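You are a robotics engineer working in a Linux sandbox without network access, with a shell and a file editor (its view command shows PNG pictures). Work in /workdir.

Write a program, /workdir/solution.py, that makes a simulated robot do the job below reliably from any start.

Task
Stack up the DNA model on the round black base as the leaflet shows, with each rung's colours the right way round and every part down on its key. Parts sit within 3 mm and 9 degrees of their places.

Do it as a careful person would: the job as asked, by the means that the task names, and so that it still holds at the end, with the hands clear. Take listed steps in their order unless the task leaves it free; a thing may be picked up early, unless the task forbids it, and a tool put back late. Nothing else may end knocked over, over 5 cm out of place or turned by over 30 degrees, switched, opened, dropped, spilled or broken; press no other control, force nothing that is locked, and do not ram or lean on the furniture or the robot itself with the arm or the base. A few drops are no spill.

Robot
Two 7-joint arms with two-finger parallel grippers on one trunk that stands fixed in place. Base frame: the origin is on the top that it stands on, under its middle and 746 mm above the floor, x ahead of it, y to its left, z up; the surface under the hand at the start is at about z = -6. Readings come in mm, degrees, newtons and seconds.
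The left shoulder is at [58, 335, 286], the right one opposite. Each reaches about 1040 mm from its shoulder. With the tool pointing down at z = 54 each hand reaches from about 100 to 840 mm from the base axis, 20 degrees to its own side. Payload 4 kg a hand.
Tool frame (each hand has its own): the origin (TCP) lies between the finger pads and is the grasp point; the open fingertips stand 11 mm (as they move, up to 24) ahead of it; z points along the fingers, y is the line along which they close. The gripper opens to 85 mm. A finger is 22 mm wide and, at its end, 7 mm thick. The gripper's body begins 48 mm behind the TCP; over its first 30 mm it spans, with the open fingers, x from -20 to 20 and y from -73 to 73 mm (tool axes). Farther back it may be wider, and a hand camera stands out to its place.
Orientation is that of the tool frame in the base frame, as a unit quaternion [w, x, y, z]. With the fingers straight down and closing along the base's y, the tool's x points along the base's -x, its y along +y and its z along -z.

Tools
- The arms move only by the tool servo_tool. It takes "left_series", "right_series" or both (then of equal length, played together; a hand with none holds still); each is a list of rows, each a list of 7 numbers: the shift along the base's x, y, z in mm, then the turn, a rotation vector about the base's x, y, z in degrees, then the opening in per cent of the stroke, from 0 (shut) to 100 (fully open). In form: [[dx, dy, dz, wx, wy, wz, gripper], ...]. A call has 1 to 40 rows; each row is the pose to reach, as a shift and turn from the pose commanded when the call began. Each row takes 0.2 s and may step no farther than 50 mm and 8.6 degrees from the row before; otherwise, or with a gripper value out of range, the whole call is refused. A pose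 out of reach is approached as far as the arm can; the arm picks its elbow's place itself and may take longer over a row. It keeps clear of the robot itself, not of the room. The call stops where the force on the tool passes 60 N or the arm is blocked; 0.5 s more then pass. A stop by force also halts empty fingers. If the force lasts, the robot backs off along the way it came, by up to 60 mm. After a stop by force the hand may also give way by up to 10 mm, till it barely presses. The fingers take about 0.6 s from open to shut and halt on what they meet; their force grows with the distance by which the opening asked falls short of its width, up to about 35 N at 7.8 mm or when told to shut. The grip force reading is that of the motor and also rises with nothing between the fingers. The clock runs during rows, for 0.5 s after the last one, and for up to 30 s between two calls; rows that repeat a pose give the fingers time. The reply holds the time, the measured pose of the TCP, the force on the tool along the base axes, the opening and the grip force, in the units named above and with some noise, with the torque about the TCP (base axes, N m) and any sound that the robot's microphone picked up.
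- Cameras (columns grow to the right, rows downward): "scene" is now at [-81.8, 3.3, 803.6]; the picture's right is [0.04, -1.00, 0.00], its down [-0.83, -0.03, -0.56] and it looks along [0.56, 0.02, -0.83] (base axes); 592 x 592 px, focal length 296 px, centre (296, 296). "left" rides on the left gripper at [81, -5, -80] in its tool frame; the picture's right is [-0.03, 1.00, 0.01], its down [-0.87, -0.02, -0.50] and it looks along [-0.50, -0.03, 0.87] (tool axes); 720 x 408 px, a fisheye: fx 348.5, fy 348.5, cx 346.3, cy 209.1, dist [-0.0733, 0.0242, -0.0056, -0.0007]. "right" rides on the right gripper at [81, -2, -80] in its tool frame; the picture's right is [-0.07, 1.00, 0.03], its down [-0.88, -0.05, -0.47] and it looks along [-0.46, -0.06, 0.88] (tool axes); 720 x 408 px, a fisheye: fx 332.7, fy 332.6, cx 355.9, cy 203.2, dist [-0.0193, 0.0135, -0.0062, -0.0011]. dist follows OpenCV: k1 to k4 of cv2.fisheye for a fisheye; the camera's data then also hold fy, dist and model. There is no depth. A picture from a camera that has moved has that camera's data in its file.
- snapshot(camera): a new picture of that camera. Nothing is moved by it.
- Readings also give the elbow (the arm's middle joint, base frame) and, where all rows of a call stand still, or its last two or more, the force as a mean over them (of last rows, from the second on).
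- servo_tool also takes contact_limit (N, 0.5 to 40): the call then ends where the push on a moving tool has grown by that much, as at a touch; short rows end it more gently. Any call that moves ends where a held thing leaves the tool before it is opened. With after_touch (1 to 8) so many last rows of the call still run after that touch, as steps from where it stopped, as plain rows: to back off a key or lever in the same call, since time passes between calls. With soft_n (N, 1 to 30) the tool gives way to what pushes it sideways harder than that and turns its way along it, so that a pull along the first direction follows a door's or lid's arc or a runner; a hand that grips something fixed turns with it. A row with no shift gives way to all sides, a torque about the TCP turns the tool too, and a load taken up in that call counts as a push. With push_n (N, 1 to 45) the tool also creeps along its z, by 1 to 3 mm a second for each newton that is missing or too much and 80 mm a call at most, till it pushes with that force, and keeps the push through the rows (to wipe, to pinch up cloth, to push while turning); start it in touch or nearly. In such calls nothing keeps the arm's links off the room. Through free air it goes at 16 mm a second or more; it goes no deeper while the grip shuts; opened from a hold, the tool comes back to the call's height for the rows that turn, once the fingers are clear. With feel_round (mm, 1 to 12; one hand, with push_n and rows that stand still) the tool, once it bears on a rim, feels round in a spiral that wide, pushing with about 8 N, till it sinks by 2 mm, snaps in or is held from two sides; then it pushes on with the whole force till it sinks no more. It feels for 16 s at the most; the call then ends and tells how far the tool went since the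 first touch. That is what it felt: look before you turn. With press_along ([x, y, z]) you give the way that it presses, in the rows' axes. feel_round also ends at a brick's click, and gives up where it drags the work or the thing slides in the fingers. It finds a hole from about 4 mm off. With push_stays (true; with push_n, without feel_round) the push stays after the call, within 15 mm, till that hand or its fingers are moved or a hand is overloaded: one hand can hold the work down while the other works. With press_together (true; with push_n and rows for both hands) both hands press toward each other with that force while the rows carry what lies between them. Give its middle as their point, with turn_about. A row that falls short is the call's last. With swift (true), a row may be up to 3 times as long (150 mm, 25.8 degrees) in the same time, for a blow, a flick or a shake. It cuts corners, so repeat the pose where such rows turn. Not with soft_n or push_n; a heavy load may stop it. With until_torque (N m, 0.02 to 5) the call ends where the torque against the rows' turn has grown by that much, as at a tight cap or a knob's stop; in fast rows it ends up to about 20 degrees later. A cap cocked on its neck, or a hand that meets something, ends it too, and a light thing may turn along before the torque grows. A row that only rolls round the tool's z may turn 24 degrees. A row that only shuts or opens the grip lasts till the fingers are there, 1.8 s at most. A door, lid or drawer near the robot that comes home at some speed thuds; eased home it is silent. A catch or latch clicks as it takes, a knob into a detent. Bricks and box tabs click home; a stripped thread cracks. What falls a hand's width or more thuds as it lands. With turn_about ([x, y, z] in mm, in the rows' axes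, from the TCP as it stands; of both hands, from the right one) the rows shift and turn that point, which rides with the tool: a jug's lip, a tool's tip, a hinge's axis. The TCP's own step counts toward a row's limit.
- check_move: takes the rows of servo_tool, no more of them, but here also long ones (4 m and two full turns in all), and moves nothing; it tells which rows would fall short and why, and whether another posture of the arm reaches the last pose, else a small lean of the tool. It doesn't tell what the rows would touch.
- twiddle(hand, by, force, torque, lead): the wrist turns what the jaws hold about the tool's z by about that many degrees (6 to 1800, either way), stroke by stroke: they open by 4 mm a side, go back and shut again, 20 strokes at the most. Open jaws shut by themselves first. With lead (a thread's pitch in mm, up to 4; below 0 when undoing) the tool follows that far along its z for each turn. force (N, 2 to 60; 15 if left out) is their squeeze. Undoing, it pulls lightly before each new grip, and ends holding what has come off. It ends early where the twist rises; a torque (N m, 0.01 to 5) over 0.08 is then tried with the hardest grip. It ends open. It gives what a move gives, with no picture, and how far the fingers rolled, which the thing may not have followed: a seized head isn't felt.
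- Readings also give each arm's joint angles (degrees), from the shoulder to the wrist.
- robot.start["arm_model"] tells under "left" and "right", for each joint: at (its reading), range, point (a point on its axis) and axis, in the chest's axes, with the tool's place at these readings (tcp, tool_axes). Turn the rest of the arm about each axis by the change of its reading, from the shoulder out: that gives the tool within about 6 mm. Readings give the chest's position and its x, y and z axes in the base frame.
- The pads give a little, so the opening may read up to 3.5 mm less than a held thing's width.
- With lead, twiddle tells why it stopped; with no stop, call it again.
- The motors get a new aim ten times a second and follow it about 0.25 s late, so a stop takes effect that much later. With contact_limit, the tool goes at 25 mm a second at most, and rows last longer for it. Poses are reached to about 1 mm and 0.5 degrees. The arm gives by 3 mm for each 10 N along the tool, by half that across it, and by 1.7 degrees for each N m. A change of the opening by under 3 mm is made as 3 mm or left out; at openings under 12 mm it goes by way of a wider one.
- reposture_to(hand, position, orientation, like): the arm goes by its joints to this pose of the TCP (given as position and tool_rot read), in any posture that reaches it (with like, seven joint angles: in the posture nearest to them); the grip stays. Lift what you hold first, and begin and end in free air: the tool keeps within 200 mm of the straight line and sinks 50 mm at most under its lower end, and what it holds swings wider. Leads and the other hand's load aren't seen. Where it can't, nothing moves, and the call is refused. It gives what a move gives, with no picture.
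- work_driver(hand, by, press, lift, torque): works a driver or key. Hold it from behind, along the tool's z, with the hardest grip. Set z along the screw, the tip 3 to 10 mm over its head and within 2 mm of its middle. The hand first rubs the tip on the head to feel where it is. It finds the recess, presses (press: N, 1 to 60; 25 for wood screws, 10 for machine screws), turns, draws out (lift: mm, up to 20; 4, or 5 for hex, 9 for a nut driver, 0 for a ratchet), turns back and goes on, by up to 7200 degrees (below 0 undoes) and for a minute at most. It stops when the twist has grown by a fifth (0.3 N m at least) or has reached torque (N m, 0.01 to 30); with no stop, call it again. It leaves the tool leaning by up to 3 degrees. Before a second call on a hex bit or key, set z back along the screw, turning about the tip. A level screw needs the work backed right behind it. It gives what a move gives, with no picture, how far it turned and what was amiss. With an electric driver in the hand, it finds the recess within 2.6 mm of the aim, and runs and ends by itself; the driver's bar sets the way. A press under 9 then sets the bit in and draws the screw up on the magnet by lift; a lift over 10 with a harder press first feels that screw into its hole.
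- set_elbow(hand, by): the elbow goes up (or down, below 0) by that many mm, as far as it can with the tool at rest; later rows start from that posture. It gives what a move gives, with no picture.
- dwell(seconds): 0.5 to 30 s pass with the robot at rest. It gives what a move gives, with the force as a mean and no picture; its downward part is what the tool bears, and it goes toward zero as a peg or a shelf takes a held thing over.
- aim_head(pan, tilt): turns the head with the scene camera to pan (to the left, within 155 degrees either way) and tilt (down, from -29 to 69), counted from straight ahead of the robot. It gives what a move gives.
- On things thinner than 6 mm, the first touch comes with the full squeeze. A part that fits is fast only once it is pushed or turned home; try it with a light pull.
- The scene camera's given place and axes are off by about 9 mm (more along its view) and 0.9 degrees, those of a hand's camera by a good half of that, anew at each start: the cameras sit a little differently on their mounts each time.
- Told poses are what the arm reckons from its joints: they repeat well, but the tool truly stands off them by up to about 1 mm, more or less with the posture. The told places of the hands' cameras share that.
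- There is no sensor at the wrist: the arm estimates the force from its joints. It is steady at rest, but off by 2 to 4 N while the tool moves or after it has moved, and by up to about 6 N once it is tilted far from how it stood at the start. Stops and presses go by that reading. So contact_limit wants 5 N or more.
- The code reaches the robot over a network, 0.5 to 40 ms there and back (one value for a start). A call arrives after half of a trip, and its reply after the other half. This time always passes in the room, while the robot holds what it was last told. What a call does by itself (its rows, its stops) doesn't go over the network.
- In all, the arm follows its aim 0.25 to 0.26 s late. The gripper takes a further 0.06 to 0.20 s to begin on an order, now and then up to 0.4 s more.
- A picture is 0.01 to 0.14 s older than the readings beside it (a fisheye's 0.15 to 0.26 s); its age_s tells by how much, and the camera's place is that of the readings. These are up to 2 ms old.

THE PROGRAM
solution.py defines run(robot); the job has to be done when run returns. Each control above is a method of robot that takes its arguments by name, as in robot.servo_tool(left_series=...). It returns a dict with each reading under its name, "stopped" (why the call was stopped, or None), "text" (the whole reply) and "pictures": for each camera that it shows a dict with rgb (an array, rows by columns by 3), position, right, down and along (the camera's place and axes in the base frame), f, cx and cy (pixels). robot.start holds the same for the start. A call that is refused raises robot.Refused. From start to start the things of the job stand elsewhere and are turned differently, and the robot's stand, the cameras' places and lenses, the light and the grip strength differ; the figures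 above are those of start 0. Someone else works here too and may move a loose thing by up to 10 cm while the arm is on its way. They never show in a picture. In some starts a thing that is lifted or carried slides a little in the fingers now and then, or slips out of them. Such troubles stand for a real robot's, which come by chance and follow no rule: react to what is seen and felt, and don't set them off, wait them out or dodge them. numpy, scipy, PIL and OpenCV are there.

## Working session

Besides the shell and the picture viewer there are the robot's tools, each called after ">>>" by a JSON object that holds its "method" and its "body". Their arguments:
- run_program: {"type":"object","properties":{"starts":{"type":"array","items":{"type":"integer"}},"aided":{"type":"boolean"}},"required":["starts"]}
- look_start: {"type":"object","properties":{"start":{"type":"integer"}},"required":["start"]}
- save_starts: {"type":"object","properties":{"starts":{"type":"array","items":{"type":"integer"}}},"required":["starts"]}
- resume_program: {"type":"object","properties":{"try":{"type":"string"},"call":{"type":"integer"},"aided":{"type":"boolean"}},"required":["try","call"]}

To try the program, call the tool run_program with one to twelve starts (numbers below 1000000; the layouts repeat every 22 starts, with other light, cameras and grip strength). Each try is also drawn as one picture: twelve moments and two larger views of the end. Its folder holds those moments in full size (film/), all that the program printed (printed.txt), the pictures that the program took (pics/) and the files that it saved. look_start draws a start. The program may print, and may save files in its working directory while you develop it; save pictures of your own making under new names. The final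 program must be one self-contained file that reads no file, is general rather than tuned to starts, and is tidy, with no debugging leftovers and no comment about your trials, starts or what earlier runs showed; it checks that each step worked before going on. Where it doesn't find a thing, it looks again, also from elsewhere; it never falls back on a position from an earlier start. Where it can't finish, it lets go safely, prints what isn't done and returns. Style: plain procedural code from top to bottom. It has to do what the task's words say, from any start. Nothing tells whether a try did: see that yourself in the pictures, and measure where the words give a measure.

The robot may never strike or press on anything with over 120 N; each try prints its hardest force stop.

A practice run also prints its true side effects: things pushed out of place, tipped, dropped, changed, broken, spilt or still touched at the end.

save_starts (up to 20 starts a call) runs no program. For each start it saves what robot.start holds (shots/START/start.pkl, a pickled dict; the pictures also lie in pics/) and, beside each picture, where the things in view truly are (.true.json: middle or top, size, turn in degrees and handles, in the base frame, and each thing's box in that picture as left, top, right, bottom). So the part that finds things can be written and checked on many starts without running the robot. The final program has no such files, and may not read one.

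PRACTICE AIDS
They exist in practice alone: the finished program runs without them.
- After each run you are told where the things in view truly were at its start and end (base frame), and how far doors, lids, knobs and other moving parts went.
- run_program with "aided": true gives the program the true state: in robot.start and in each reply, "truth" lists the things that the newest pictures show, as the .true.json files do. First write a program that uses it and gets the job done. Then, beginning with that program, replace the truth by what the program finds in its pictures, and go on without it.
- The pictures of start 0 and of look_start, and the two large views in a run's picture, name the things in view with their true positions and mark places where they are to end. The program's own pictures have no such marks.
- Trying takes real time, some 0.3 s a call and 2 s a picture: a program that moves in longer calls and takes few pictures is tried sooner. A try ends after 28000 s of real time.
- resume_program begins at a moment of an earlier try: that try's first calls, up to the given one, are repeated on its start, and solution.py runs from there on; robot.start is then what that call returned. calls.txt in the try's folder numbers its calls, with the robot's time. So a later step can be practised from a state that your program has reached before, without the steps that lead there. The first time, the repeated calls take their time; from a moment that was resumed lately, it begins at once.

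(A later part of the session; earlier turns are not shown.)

View /workdir/v/a.png

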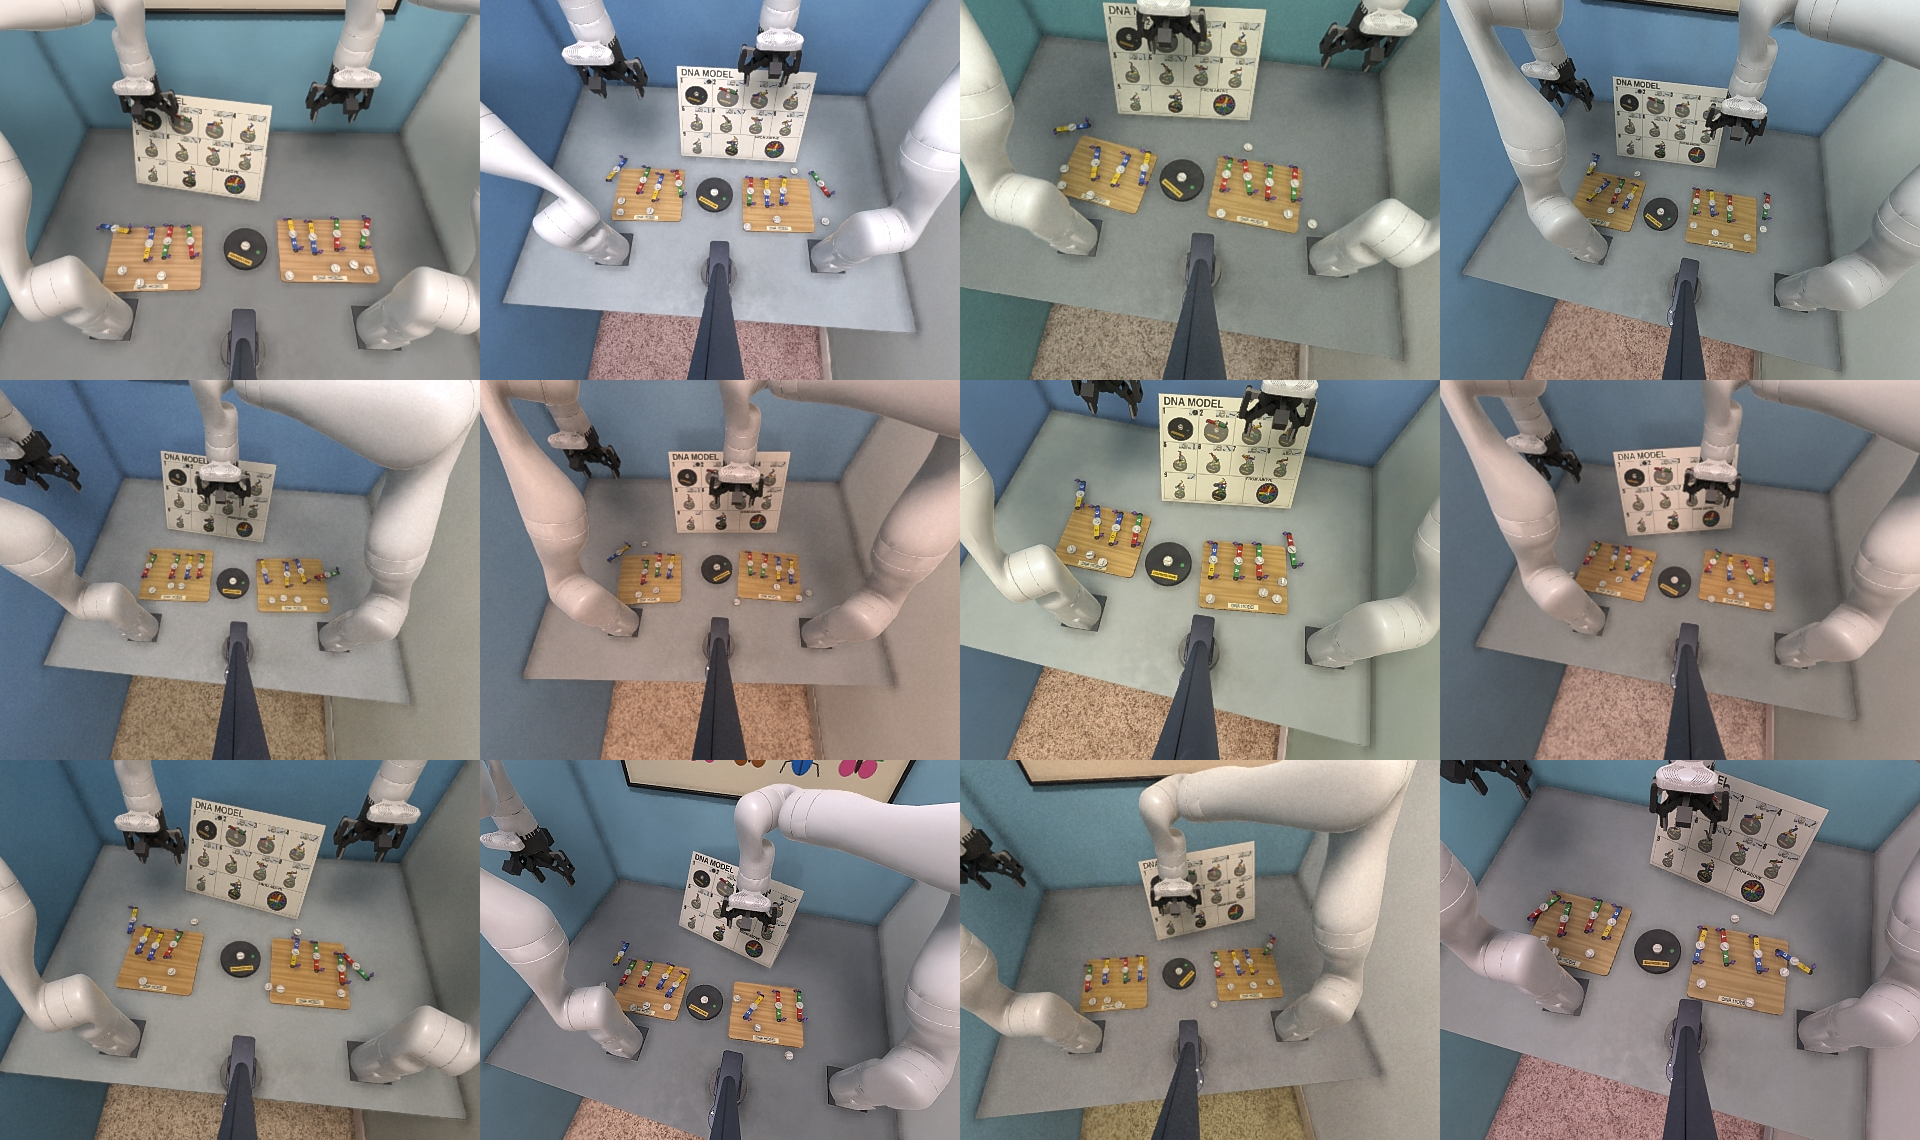

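```bash
cd /workdir; mkdir -p dev; cat > dev/mot0.py <<'E'
import numpy as np, pickle, time
from scipy.spatial.transform import Rotation as Rot
DOWN = np.diag([-1.0, 1.0, -1.0])
S = {}
def rz(a): return Rot.from_euler('z', a, degrees=True).as_matrix()
def ry(a): return Rot.from_euler('y', a, degrees=True).as_matrix()
def rx(a): return Rot.from_euler('x', a, degrees=True).as_matrix()
def pose(r, h):
    w, x, y, z = r[h + '_tool_rot']
    return np.array(r[h + '_position'], float), Rot.from_quat([x, y, z, w]).as_matrix()
def init(robot):
    S['r'] = robot.start
    for h in ('left', 'right'):
        p, R = pose(robot.start, h)
        S[h] = [p, R, 100.0]
def move(robot, h, p=None, R=None, g=None, step=45, turn=8, hold=0, **kw):
    p0, R0, g0 = S[h]
    p = p0 if p is None else np.array(p, float); R = R0 if R is None else R; g = g0 if g is None else g
    rv = Rot.from_matrix(R @ R0.T).as_rotvec(degrees=True)
    n = int(max(1, np.ceil(np.linalg.norm(p - p0) / step), np.ceil(np.linalg.norm(rv) / turn)))
    rows = [[*map(float, (p - p0) * k / n), *map(float, rv * k / n), float(g)] for k in range(1, n + 1)]
    rows += [rows[-1]] * hold
    r = robot.servo_tool(**{h + '_series': rows}, **kw)
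    S[h] = [p, R, g]; S['r'] = r
    pm, Rm = pose(r, h)
    if r['stopped']:
        S[h] = [pm, Rm, g]
    print(h, 'to', p.round(1), 'err', (pm - p).round(1), Rot.from_matrix(Rm @ R.T).as_rotvec(degrees=True).round(2), 'F', r[h + '_force'], r[h+'_moment'], 'w', r[h+'_grip_width'], r['stopped'], r['time_s'], r[h+'_joint angles'], list(r['pictures']))
    return r
def cam_in_tool(robot, h):
    p, R = pose(robot.start, h); c = robot.start['pictures'][h]
    return R.T @ (c['position'] - p), R.T @ c['along']
def look(robot, h, target, dist, R):
    cp, ca = cam_in_tool(robot, h)
    return np.array(target) - R @ (cp + ca * dist)
E
cat > dev/ex1.py <<'E'
def run(robot):
    init(robot)
    print(robot.start.get('truth'))
    r = move(robot, 'left', [539, 258, 330]); print(r['text'], r.keys())
    move(robot, 'left', [330, 258, 330])
    c = np.array([561, 148, 126.]); yaw = -9
    Rl = rz(yaw) @ ry(-40) @ DOWN
    n = rz(yaw) @ np.array([-np.cos(np.radians(20)), 0, np.sin(np.radians(20))])
    up = rz(yaw) @ np.array([np.sin(np.radians(20)), 0, np.cos(np.radians(20))])
    lf = rz(yaw) @ np.array([0, 1., 0])
    fc = c + rz(yaw) @ np.array([-48, 0, 0.])
    move(robot, 'left', look(robot, 'left', fc+up*30, 280, Rl), Rl); r = robot.snapshot(camera='left'); print(r['text'])
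    for v in (90, 10, -50):
        for u in (140, 45, -45, -140):
            move(robot, 'left', look(robot, 'left', fc + up * v + lf * u, 150, Rl), Rl); robot.snapshot(camera='left')
    move(robot, 'left', [300, 100, 200], DOWN)
    for t in ([282,161,12], [176,227,9], [262,-10,20]):
        move(robot, 'left', [t[0]+20, t[1], 120], DOWN); robot.snapshot(camera='left')
        move(robot, 'left', [t[0]+20, t[1], 50], DOWN); robot.snapshot(camera='left')
        move(robot, 'left', [t[0]+60, t[1], 50], DOWN); robot.snapshot(camera='left')
        move(robot, 'left', [t[0], t[1]-30, 50], rz(-90)@DOWN); r=robot.snapshot(camera='left')
        print(r.get('truth'))
        move(robot, 'left', [t[0], t[1], 120], DOWN)
E
cat dev/mot0.py dev/ex1.py > solution.py
```

```text
(no output)
```

>>> {"method": "run_program", "body": {"starts": [0], "aided": true}}

```text
start 0: the program ran to its end; ended at 57 s after 56 calls; force stops 0; side effects: none; picture: runs/004_start0/film.png
truly, at the start (base frame, mm): green and red rung middle [318.0, -273.0, 12.0], turned -9.0 degrees; helix spacer middle [186.0, -123.0, 9.0], turned 35.0 degrees; yellow and blue rung middle [313.0, -142.0, 12.0], turned 6.0 degrees; helix spacer middle [223.0, -305.0, 9.0], turned 51.0 degrees; yellow and blue rung middle [271.0, 281.0, 12.0], turned 179.0 degrees; helix spacer middle [211.0, -252.0, 9.0], turned 9.0 degrees; green and red rung middle [282.0, 161.0, 12.0], turned 12.0 degrees; helix spacer middle [208.0, -342.0, 9.0], turned 24.0 degrees; green and red rung middle [324.0, -357.0, 12.0], turned 157.0 degrees; helix spacer middle [187.0, 339.0, 9.0], turned -157.0 degrees; yellow and blue rung middle [305.0, -200.0, 12.0], turned 1.0 degrees; helix spacer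 middle [154.0, 283.0, 9.0], turned -165.0 degrees; green and red rung middle [280.0, 228.0, 12.0], turned 176.0 degrees; helix spacer middle [176.0, 227.0, 9.0], turned -92.0 degrees; yellow and blue rung middle [318.0, 395.0, 11.0], turned -106.0 degrees; helix leaflet middle [561.0, 148.0, 126.0], turned -99.0 degrees
truly, at the end (base frame, mm): green and red rung middle [318.0, -273.0, 12.0], turned -9.0 degrees; helix spacer middle [186.0, -123.0, 9.0], turned 35.0 degrees; yellow and blue rung middle [313.0, -142.0, 12.0], turned 6.0 degrees; helix spacer middle [223.0, -305.0, 9.0], turned 51.0 degrees; yellow and blue rung middle [271.0, 281.0, 12.0], turned 179.0 degrees; helix spacer middle [211.0, -252.0, 9.0], turned 9.0 degrees; green and red rung middle [282.0, 161.0, 12.0], turned 12.0 degrees; helix spacer middle [208.0, -342.0, 9.0], turned 24.0 degrees; green and red rung middle [324.0, -357.0, 12.0], turned 157.0 degrees; helix spacer middle [187.0, 339.0, 9.0], turned -157.0 degrees; yellow and blue rung middle [305.0, -200.0, 12.0], turned 1.0 degrees; helix spacer middle [154.0, 283.0, 9.0], turned -165.0 degrees; green and red rung middle [280.0, 228.0, 12.0], turned 176.0 degrees; helix spacer middle [176.0, 227.0, 9.0], turned -92.0 degrees; yellow and blue rung middle [318.0, 395.0, 11.0], turned -106.0 degrees; helix base middle [266.0, -2.0, 11.0], turned -112.0 degrees
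w 85.2 None 53.6 [19.4, 56.5, -76.3, 103.1, 59.0, 71.9, 156.7] []
[{'name': 'green and red rung', 'centre': [318.0, -273.0, 12.0], 'size': [114.0, 48.0, 20.0], 'yaw': -9.0, 'tilt': 0, 'foot_top_z': [1.0, 22.0]}, {'name': 'helix spacer', 'centre': [186.0, -123.0, 9.0], 'size': [24.0, 24.0, 16.0], 'yaw': 35.0, 'tilt': 0, 'foot_top_z': [1.0, 17.0]}, {'name': 'yellow and blue rung', 'centre': [313.0, -142.0, 12.0], 'size': [114.0, 48.0, 20.0], 'yaw': 6.0, 'tilt': 0, 'foot_top_z': [1.0, 22.0]}, {'name': 'helix spacer', 'centre': [223.0, -305.0, 9.0], 'size': [24.0, 24.0, 16.0], 'yaw': 51.0, 'tilt': 0, 'foot_top_z': [1.0, 17.0]}, {'name': 'yellow and blue rung', 'centre': [271.0, 281.0, 12.0], 'size': [114.0, 48.0, 20.0], 'yaw': 179.0, 'tilt': 0, 'foot_top_z': [1.0, 22.0]}, {'name': 'helix spacer', 'centre': [211.0, -252.0, 9.0], 'size': [24.0, 24.0, 16.0], 'yaw': 9.0, 'tilt': 0, 'foot_top_z': [1.0, 17.0]}, {'name': 'green and red rung', 'centre': [282.0, 161.0, 12.0], 'size': [114.0, 48.0, 20.0], 'yaw': 12.0, 'tilt': 0, 'foot_top_z': [1.0, 22.0]}, {'name': 'helix spacer', 'centre': [208.0, -342.0, 9.0], 'size': [24.0, 24.0, 16.0], 'yaw': 24.0, 'tilt': 0, 'foot_top_z': [1.0, 17.0]}, {'name': 'green and red rung', 'centre': [324.0, -357.0, 12.0], 'size': [114.0, 48.0, 20.0], 'yaw': 157.0, 'tilt': 0, 'foot_top_z': [1.0, 22.0]}, {'name': 'helix spacer', 'centre': [187.0, 339.0, 9.0], 'size': [24.0, 24.0, 16.0], 'yaw': -157.0, 'tilt': 0, 'foot_top_z': [1.0, 17.0]}, {'name': 'yellow and blue rung', 'centre': [305.0, -200.0, 12.0], 'size': [114.0, 48.0, 20.0], 'yaw': 1.0, 'tilt': 0, 'foot_top_z': [1.0, 22.0]}, {'name': 'helix spacer', 'centre': [154.0, 283.0, 9.0], 'size': [24.0, 24.0, 16.0], 'yaw': -165.0, 'tilt': 0, 'foot_top_z': [1.0, 17.0]}, {'name': 'green and red rung', 'centre':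 [280.0, 228.0, 12.0], 'size': [114.0, 48.0, 20.0], 'yaw': 176.0, 'tilt': 0, 'foot_top_z': [1.0, 22.0]}, {'name': 'helix spacer', 'centre': [176.0, 227.0, 9.0], 'size': [24.0, 24.0, 16.0], 'yaw': -92.0, 'tilt': 0, 'foot_top_z': [1.0, 17.0]}, {'name': 'yellow and blue rung', 'centre': [318.0, 395.0, 11.0], 'size': [114.0, 48.0, 20.0], 'yaw': -106.0, 'tilt': 10, 'foot_top_z': [-9.0, 32.0]}, {'name': 'helix base', 'centre': [266.0, -2.0, 11.0], 'size': [128.0, 128.0, 36.0], 'yaw': -112.0, 'tilt': 0, 'foot_top_z': [-6.0, 29.0]}]
left to [262. -10. 120.] err [11.1 -7.9 68.7] [0.23 0.23 0.46] F [0.5, -0.6, 0.9] [0.13, 0.13, 0.0] w 85.2 None 56.5 [17.2, 36.4, -64.1, 102.3, 35.8, 65.2, 86.4] []
```

```bash
cd /workdir/runs/004_start0; ls . pics film; cut -c1-260 printed.txt; cat calls.txt | head -20
```

```text
.:
calls.txt
film
film.png
pics
printed.txt
solution.py

film:
00_0s.png
01_5s.png
02_10s.png
03_16s.png
04_21s.png
05_28s.png
06_34s.png
07_40s.png
08_46s.png
09_51s.png
10_57s.png
11_57s.png

pics:
000_left.json
000_left.png
000_right.json
000_right.png
000_scene.json
000_scene.png
005_left.json
005_left.png
007_left.json
007_left.png
010_left.json
010_left.png
012_left.json
012_left.png
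014_left.json
014_left.png
017_left.json
017_left.png
019_left.json
019_left.png
021_left.json
021_left.png
023_left.json
023_left.png
026_left.json
026_left.png
028_left.json
028_left.png
030_left.json
030_left.png
032_left.json
032_left.png
036_left.json
036_left.png
038_left.json
038_left.png
040_left.json
040_left.png
043_left.json
043_left.png
046_left.json
046_left.png
048_left.json
048_left.png
051_left.json
051_left.png
053_left.json
053_left.png
057_left.json
057_left.png
059_left.json
059_left.png
062_left.json
062_left.png
064_left.json
064_left.png
[{'name': 'green and red rung', 'centre': [318.0, -273.0, 12.0], 'size': [114.0, 48.0, 20.0], 'yaw': -9.0, 'tilt': 0, 'foot_top_z': [1.0, 22.0]}, {'name': 'helix spacer', 'centre': [186.0, -123.0, 9.0], 'size': [24.0, 24.0, 16.0], 'yaw': 35.0, 'tilt': 0, 'foot
left to [539. 258. 330.] err [0.2 0.  0.4] [-0.   -0.11  0.  ] F [0.8, -1.7, 0.2] [0.38, 0.11, 0.05] w 85.2 None 1.1 [-23.8, 36.2, -63.3, 70.1, 31.8, 91.3, 146.6] []
time_s: 1.1
left_position: [539.2, 258.0, 330.4]
left_tool_rot: [0.001, 0.0, 1.0, -0.001]
left_force: [0.8, -1.7, 0.2]
left_moment: [0.38, 0.11, 0.05]
left_grip_width: 85.2
left_grip_force: 0.0
left_joint angles: [-23.8, 36.2, -63.3, 70.1, 31.8, 91.3, 146.6]
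left_elbow: [280.2, 437.1, 629.1]
right_position: [499.9, -213.7, 293.7]
right_tool_rot: [0.0, 0.001, 1.0, 0.0]
right_force: [-0.1, -0.1, -0.1]
right_moment: [0.02, -0.02, -0.01]
right_grip_width: 85.2
right_grip_force: 0.0
right_joint angles: [-17.1, 29.2, -51.7, 81.8, 22.9, 79.9, 144.9]
right_elbow: [250.1, -395.9, 656.0]
left joints allow a turn about the tool's z of: [50.0, -350.0]
chest position: [-0.1, -0.0, 285.9]
chest axes: [[1.0, 0.0, 0.0], [0.0, 1.0, 0.0], [0.0, 0.0, 1.0]]
head pan, tilt: [2.4, 55.9] dict_keys(['stopped', 'text', 'time_s', 'left_position', 'left_tool_rot', 'left_force', 'left_moment', 'left_grip_width', 'left_grip_force', 'left_joint angles', 'left_elbow', 'right_position', 'right_tool_rot', 'right_force', 'righ
left to [330. 258. 330.] err [0.2 0.3 0.5] [-0.   -0.23  0.11] F [1.0, -0.4, 0.0] [0.23, 0.21, 0.07] w 85.2 None 3.0 [-78.7, 12.6, -105.5, 104.5, 12.4, 78.9, 150.4] []
left to [378.3 189.6 242.1] err [-0.1 -0.2 -0.3] [-0.19  0.02  0.14] F [0.9, 0.0, 0.4] [0.1, 0.23, 0.05] w 85.2 None 5.0 [-108.2, 8.1, -146.9, 142.5, 72.7, 23.3, 87.5] []
taken
left to [540.2 302.  253.3] err [ 0.2 -0.3  0.5] [-0.19  0.02  0.14] F [1.2, -1.1, 0.5] [0.2, 0.22, 0.11] w 85.2 None 8.5 [-52.4, 15.6, -61.2, 123.9, 51.3, 12.3, 138.8] []
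left to [525.3 208.2 253.3] err [ 0.3  0.1 -0.6] [0.07 0.11 0.11] F [0.9, 0.0, 0.0] [-0.03, 0.11, 0.14] w 85.2 None 10.3 [-20.4, 11.3, -44.4, 124.2, 64.3, 17.1, 110.6] []
left to [511.3 119.3 253.3] err [ 0.6  1.1 -0.1] [0.07 0.11 0.11] F [0.6, 0.3, 0.7] [0.24, 0.06, 0.0] w 85.2 None 12.0 [-3.1, 15.8, -45.8, 119.9, 71.7, 31.1, 92.4] []
left to [496.4  25.5 253.3] err [ 0.1  0.8 -0.3] [0.18 0.1  0.15] F [0.8, 0.1, 0.1] [0.16, 0.12, 0.2] w 85.2 None 13.3 [13.9, 23.2, -46.0, 111.4, 72.6, 45.4, 83.8] []
left to [513.2 306.3 178.1] err [ 0.3 -0.  -0.1] [0.07 0.11 0.11] F [0.8, 0.0, 0.6] [0.2, -0.03, 0.06] w 85.2 None 16.1 [-44.2, 24.6, -54.3, 135.5, 129.2, 18.4, 63.4] []
left to [498.3 212.5 178.1] err [-0.3 -0.2  0.6] [ 0.13 -0.01  0.26] F [2.0, 0.3, -0.4] [0.05, 0.24, 0.06] w 85.2 None 17.2 [-22.0, 24.0, -53.3, 135.5, 113.8, 30.1, 60.7] []
left to [484.2 123.6 178.1] err [-0.  -0.3  0.5] [0.18 0.1  0.15] F [1.0, 0.1, 0.7] [0.06, 0.33, 0.01] w 85.2 None 18.1 [-2.6, 27.7, -53.0, 130.3, 100.7, 41.8, 60.3] []
left to [469.4  29.8 178.1] err [-0.4 -0.4 -0.3] [0.29 0.2  0.18] F [1.4, 0.0, 0.5] [-0.01, 0.1, -0.07] w 85.2 None 19.2 [14.0, 34.1, -53.0, 120.7, 92.2, 53.3, 60.6] []
left to [492.9 309.5 121.7] err [-0.1  0.4  0.1] [-0.11  0.12 -0.08] F [1.6, 0.6, 0.7] [0.21, 0.11, -0.01] w 85.2 None 21.1 [-40.3, 36.1, -51.4, 142.8, 146.3, 34.3, 50.0] []
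left to [478.1 215.7 121.7] err [-0.1 -0.2 -0.3] [0.14 0.1  0.26] F [1.3, 0.0, 1.2] [0.27, 0.24, 0.02] w 85.2 None 22.2 [-16.7, 36.4, -51.7, 142.8, 129.9, 46.2, 44.4] []
left to [464.  126.8 121.7] err [ 0.7  1.2 -0.2] [0.07 0.11 0.11] F [0.5, -0.7, 0.1] [0.34, -0.06, 0.07] w 85.2 None 23.9 [1.7, 38.7, -52.4, 137.0, 115.5, 53.5, 43.6] []
left to [449.1  33.  121.7] err [0.2 1.  0.4] [0.14 0.1  0.26] F [1.3, -0.4, -0.1] [0.26, 0.27, 0.24] w 85.2 None 25.0 [17.5, 42.8, -52.5, 126.5, 103.7, 60.2, 46.2] []
left to [300. 100. 200.] err [-0.3  0.7 -0.6] [0.11 0.11 0.  ] F [0.7, -1.0, 1.3] [0.14, 0.01, -0.03] w 85.2 None 27.7 [-12.0, 42.5, -89.9, 114.3, 45.0, 72.3, 85.2] []
left to [302. 161. 120.] err [-0.4  0.5 -0.4] [0.11 0.11 0.  ] F [1.0, -0.9, 1.5] [-0.08, 0.07, -0.03] w 85.2 None 29.6 [-18.2, 47.6, -83.9, 127.9, 56.5, 61.6, 81.4] []
left to [302. 161.  50.] err [-0.7 -0.5  0.3] [0.23 0.11 0.  ] F [0.9, -0.6, 1.0] [0.2, 0.19, 0.19] w 85.2 None 30.5 [-10.7, 53.4, -71.0, 132.2, 70.5, 53.7, 71.4] []
left to [342. 161.  50.] err [0.1 0.3 0.2] [0.   0.34 0.  ] F [0.5, -0.6, 1.2] [-0.08, -0.09, 0.21] w 85.2 None 31.2 [-14.1, 56.0, -71.2, 126.1, 69.1, 57.0, 80.1] []
left to [282. 131.  50.] err [ 0.5 -0.4  0.2] [-0.    0.16 -0.16] F [0.9, -1.7, 1.4] [0.38, 0.18, 0.1] w 85.2 None 34.1 [-6.3, 64.5, -82.2, 131.6, 74.9, 67.8, 149.7] []
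[{'name': 'green and red rung', 'centre': [318.0, -273.0, 12.0], 'size': [114.0, 48.0, 20.0], 'yaw': -9.0, 'tilt': 0, 'foot_top_z': [1.0, 22.0]}, {'name': 'helix spacer', 'centre': [186.0, -123.0, 9.0], 'size': [24.0, 24.0, 16.0], 'yaw': 35.0, 'tilt': 0, 'foot
left to [282. 161. 120.] err [ 0.6 -0.2  0.6] [ 0.34 -0.11  0.23] F [0.6, -1.7, 2.1] [0.36, 0.06, 0.03] w 85.2 None 37.0 [-16.6, 42.6, -81.4, 130.3, 53.6, 56.7, 81.1] []
left to [196. 227. 120.] err [10.7 -7.8  1.4] [0.23 0.   0.  ] F [0.3, -0.9, 0.6] [0.16, -0.02, 0.11] w 85.2 None 38.4 [-28.7, 30.0, -88.3, 145.0, 45.8, 44.4, 84.2] []
left to [196. 227.  50.] err [11.  -8.7 68.7] [0.23 0.11 0.  ] F [0.6, -1.1, 0.9] [0.24, 0.08, 0.09] w 85.2 None 39.1 [-27.5, 30.2, -87.0, 145.1, 46.5, 43.8, 83.6] []
left to [236. 227.  50.] err [11.3 -8.2 68.9] [0.11 0.34 0.  ] F [0.6, -1.3, 0.9] [0.13, 0.11, -0.07] w 85.2 None 39.8 [-29.4, 34.7, -83.6, 140.0, 49.1, 48.0, 89.1] []
left to [176. 197.  50.] err [11.3 -8.5 68.5] [ 0.32 -0.32  0.32] F [0.9, -1.9, 1.4] [0.38, 0.33, 0.1] w 85.2 None 42.7 [-11.3, 49.9, -101.0, 144.5, 56.8, 64.3, 140.4] []
[{'name': 'green and red rung', 'centre': [318.0, -273.0, 12.0], 'size': [114.0, 48.0, 20.0], 'yaw': -9.0, 'tilt': 0, 'foot_top_z': [1.0, 22.0]}, {'name': 'helix spacer', 'centre': [186.0, -123.0, 9.0], 'size': [24.0, 24.0, 16.0], 'yaw': 35.0, 'tilt': 0, 'foot
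left to [176. 227. 120.] err [11.5 -8.4 68.3] [0.11 0.46 0.11] F [0.1, -1.2, 0.0] [0.12, 0.03, 0.06] w 85.2 None 45.6 [-48.1, 29.5, -115.4, 138.3, 30.6, 59.5, 92.5] []
left to [282. -10. 120.] err [11.1 -7.7 68.4] [ 0.11  0.46 -0.11] F [0.5, -1.2, 1.5] [0.27, 0.07, -0.06] w 85.2 None 48.2 [15.1, 38.6, -65.5, 100.3, 37.7, 66.9, 88.2] []
left to [282. -10.  50.] err [10.  -7.7 68.3] [ 0.23  0.46 -0.11] F [0.1, -0.7, 1.1] [0.2, 0.04, 0.22] w 85.2 None 49.2 [18.8, 43.8, -59.3, 106.0, 44.3, 57.5, 82.8] []
left to [322. -10.  50.] err [10.9 -8.5 69.1] [ 0.23  0.34 -0.11] F [0.4, -1.3, 0.9] [0.23, 0.01, 0.12] w 85.2 None 50.7 [16.2, 45.9, -58.7, 101.3, 44.7, 60.0, 88.5] []
left to [262. -40.  50.] err [10.3 -8.4 69.1] [ 0.24 -0.41  0.16] F [0.6, -1.2, 2.3] [0.4, 0.02, 0.18] w 85.2 None 53.6 [19.4, 56.5, -76.3, 103.1, 59.0, 71.9, 156.7] []
[{'name': 'green and red rung', 'centre': [318.0, -273.0, 12.0], 'size': [114.0, 48.0, 20.0], 'yaw': -9.0, 'tilt': 0, 'foot_top_z': [1.0, 22.0]}, {'name': 'helix spacer', 'centre': [186.0, -123.0, 9.0], 'size': [24.0, 24.0, 16.0], 'yaw': 35.0, 'tilt': 0, 'foot
left to [262. -10. 120.] err [11.1 -7.9 68.7] [0.23 0.23 0.46] F [0.5, -0.6, 0.9] [0.13, 0.13, 0.0] w 85.2 None 56.5 [17.2, 36.4, -64.1, 102.3, 35.8, 65.2, 86.4] []
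1 1.1 s servo_tool
2 3.0 s servo_tool
3 5.0 s servo_tool
4 5.0 s snapshot
5 8.5 s servo_tool
6 8.5 s snapshot
7 10.3 s servo_tool
8 10.3 s snapshot
9 12.0 s servo_tool
10 12.1 s snapshot
11 13.3 s servo_tool
12 13.3 s snapshot
13 16.1 s servo_tool
14 16.1 s snapshot
15 17.2 s servo_tool
16 17.2 s snapshot
17 18.1 s servo_tool
18 18.1 s snapshot
19 19.2 s servo_tool
20 19.2 s snapshot
```

View /workdir/runs/004_start0/film.png

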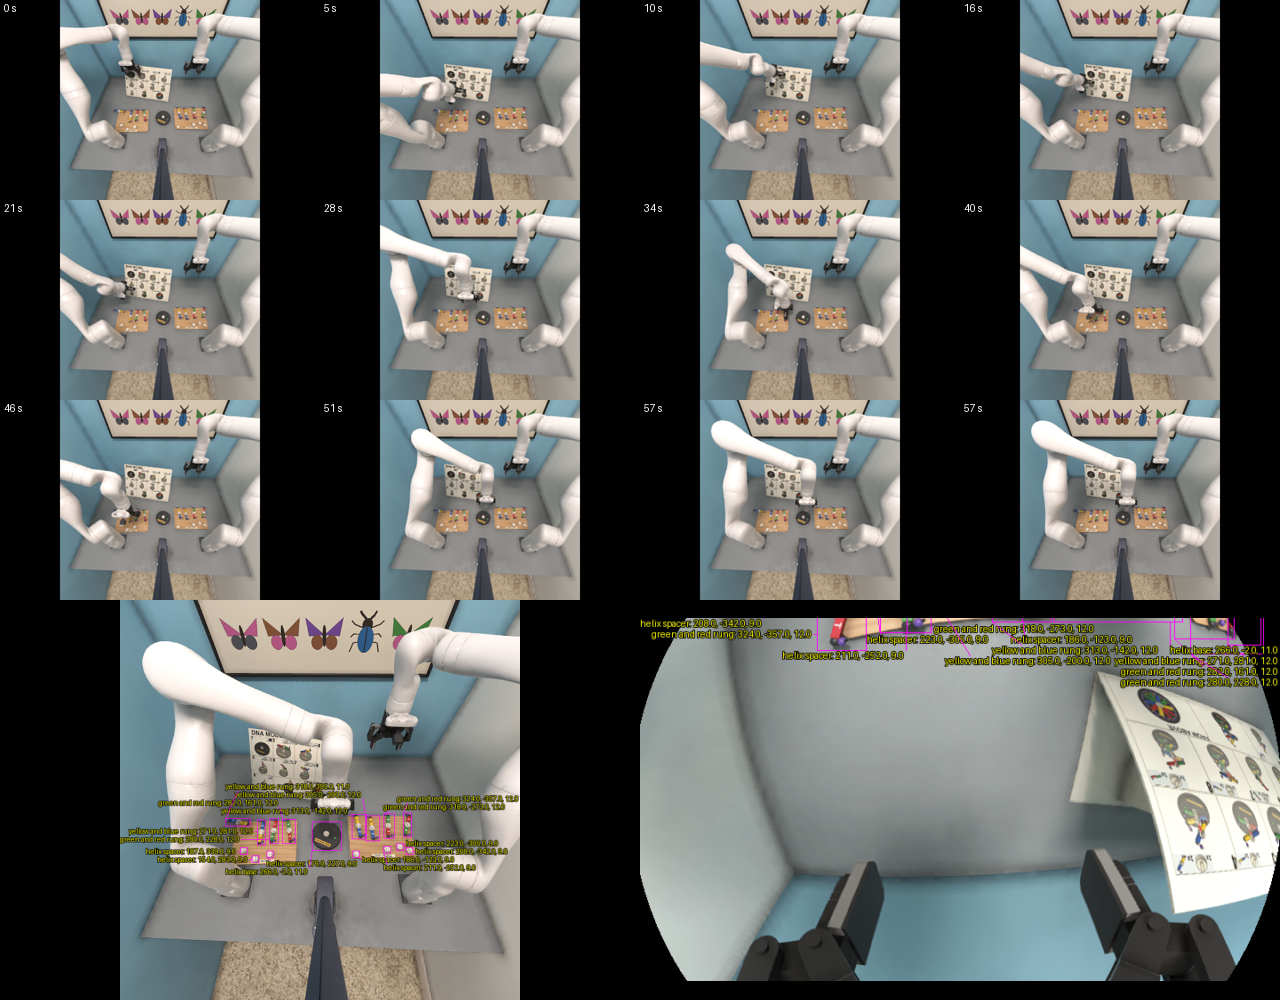

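```bash
cd /workdir; cat > mont.py <<'E'
import sys,cv2,numpy as np
def mont(ims,cols):
    h=max(i.shape[0] for i in ims); w=max(i.shape[1] for i in ims)
    ims=[cv2.copyMakeBorder(i,0,h-i.shape[0],0,w-i.shape[1],cv2.BORDER_CONSTANT) for i in ims]
    while len(ims)%cols: ims.append(np.zeros_like(ims[0]))
    return np.vstack([np.hstack(ims[i:i+cols]) for i in range(0,len(ims),cols)])
if __name__=='__main__':
    out,cols,sc=sys.argv[1],int(sys.argv[2]),float(sys.argv[3])
    ims=[]
    for f in sys.argv[4:]:
        im=cv2.imread(f)
        if 'scene' not in f and 'film' not in f: im=im[::-1,::-1]
        im=cv2.resize(im,None,fx=sc,fy=sc,interpolation=cv2.INTER_CUBIC if sc>1 else cv2.INTER_AREA)
        cv2.putText(im,f.split('/')[-1][:-4],(5,18),0,0.55,(0,255,255),1)
        ims.append(im)
    cv2.imwrite(out,mont(ims,cols))
E
P=runs/004_start0/pics; python3 mont.py v/a.png 1 2.4 $P/005_left.png; python3 mont.py v/b.png 2 1.35 $P/0{07,10,12,14,17,19}_left.png;  python3 mont.py v/c.png 2 1.35 $P/0{21,23,26,28,30,32}_left.png; python3 mont.py v/d.png 2 1.35 $P/0{36,38,40,43,48,62}_left.png
```

```text
(no output)
```

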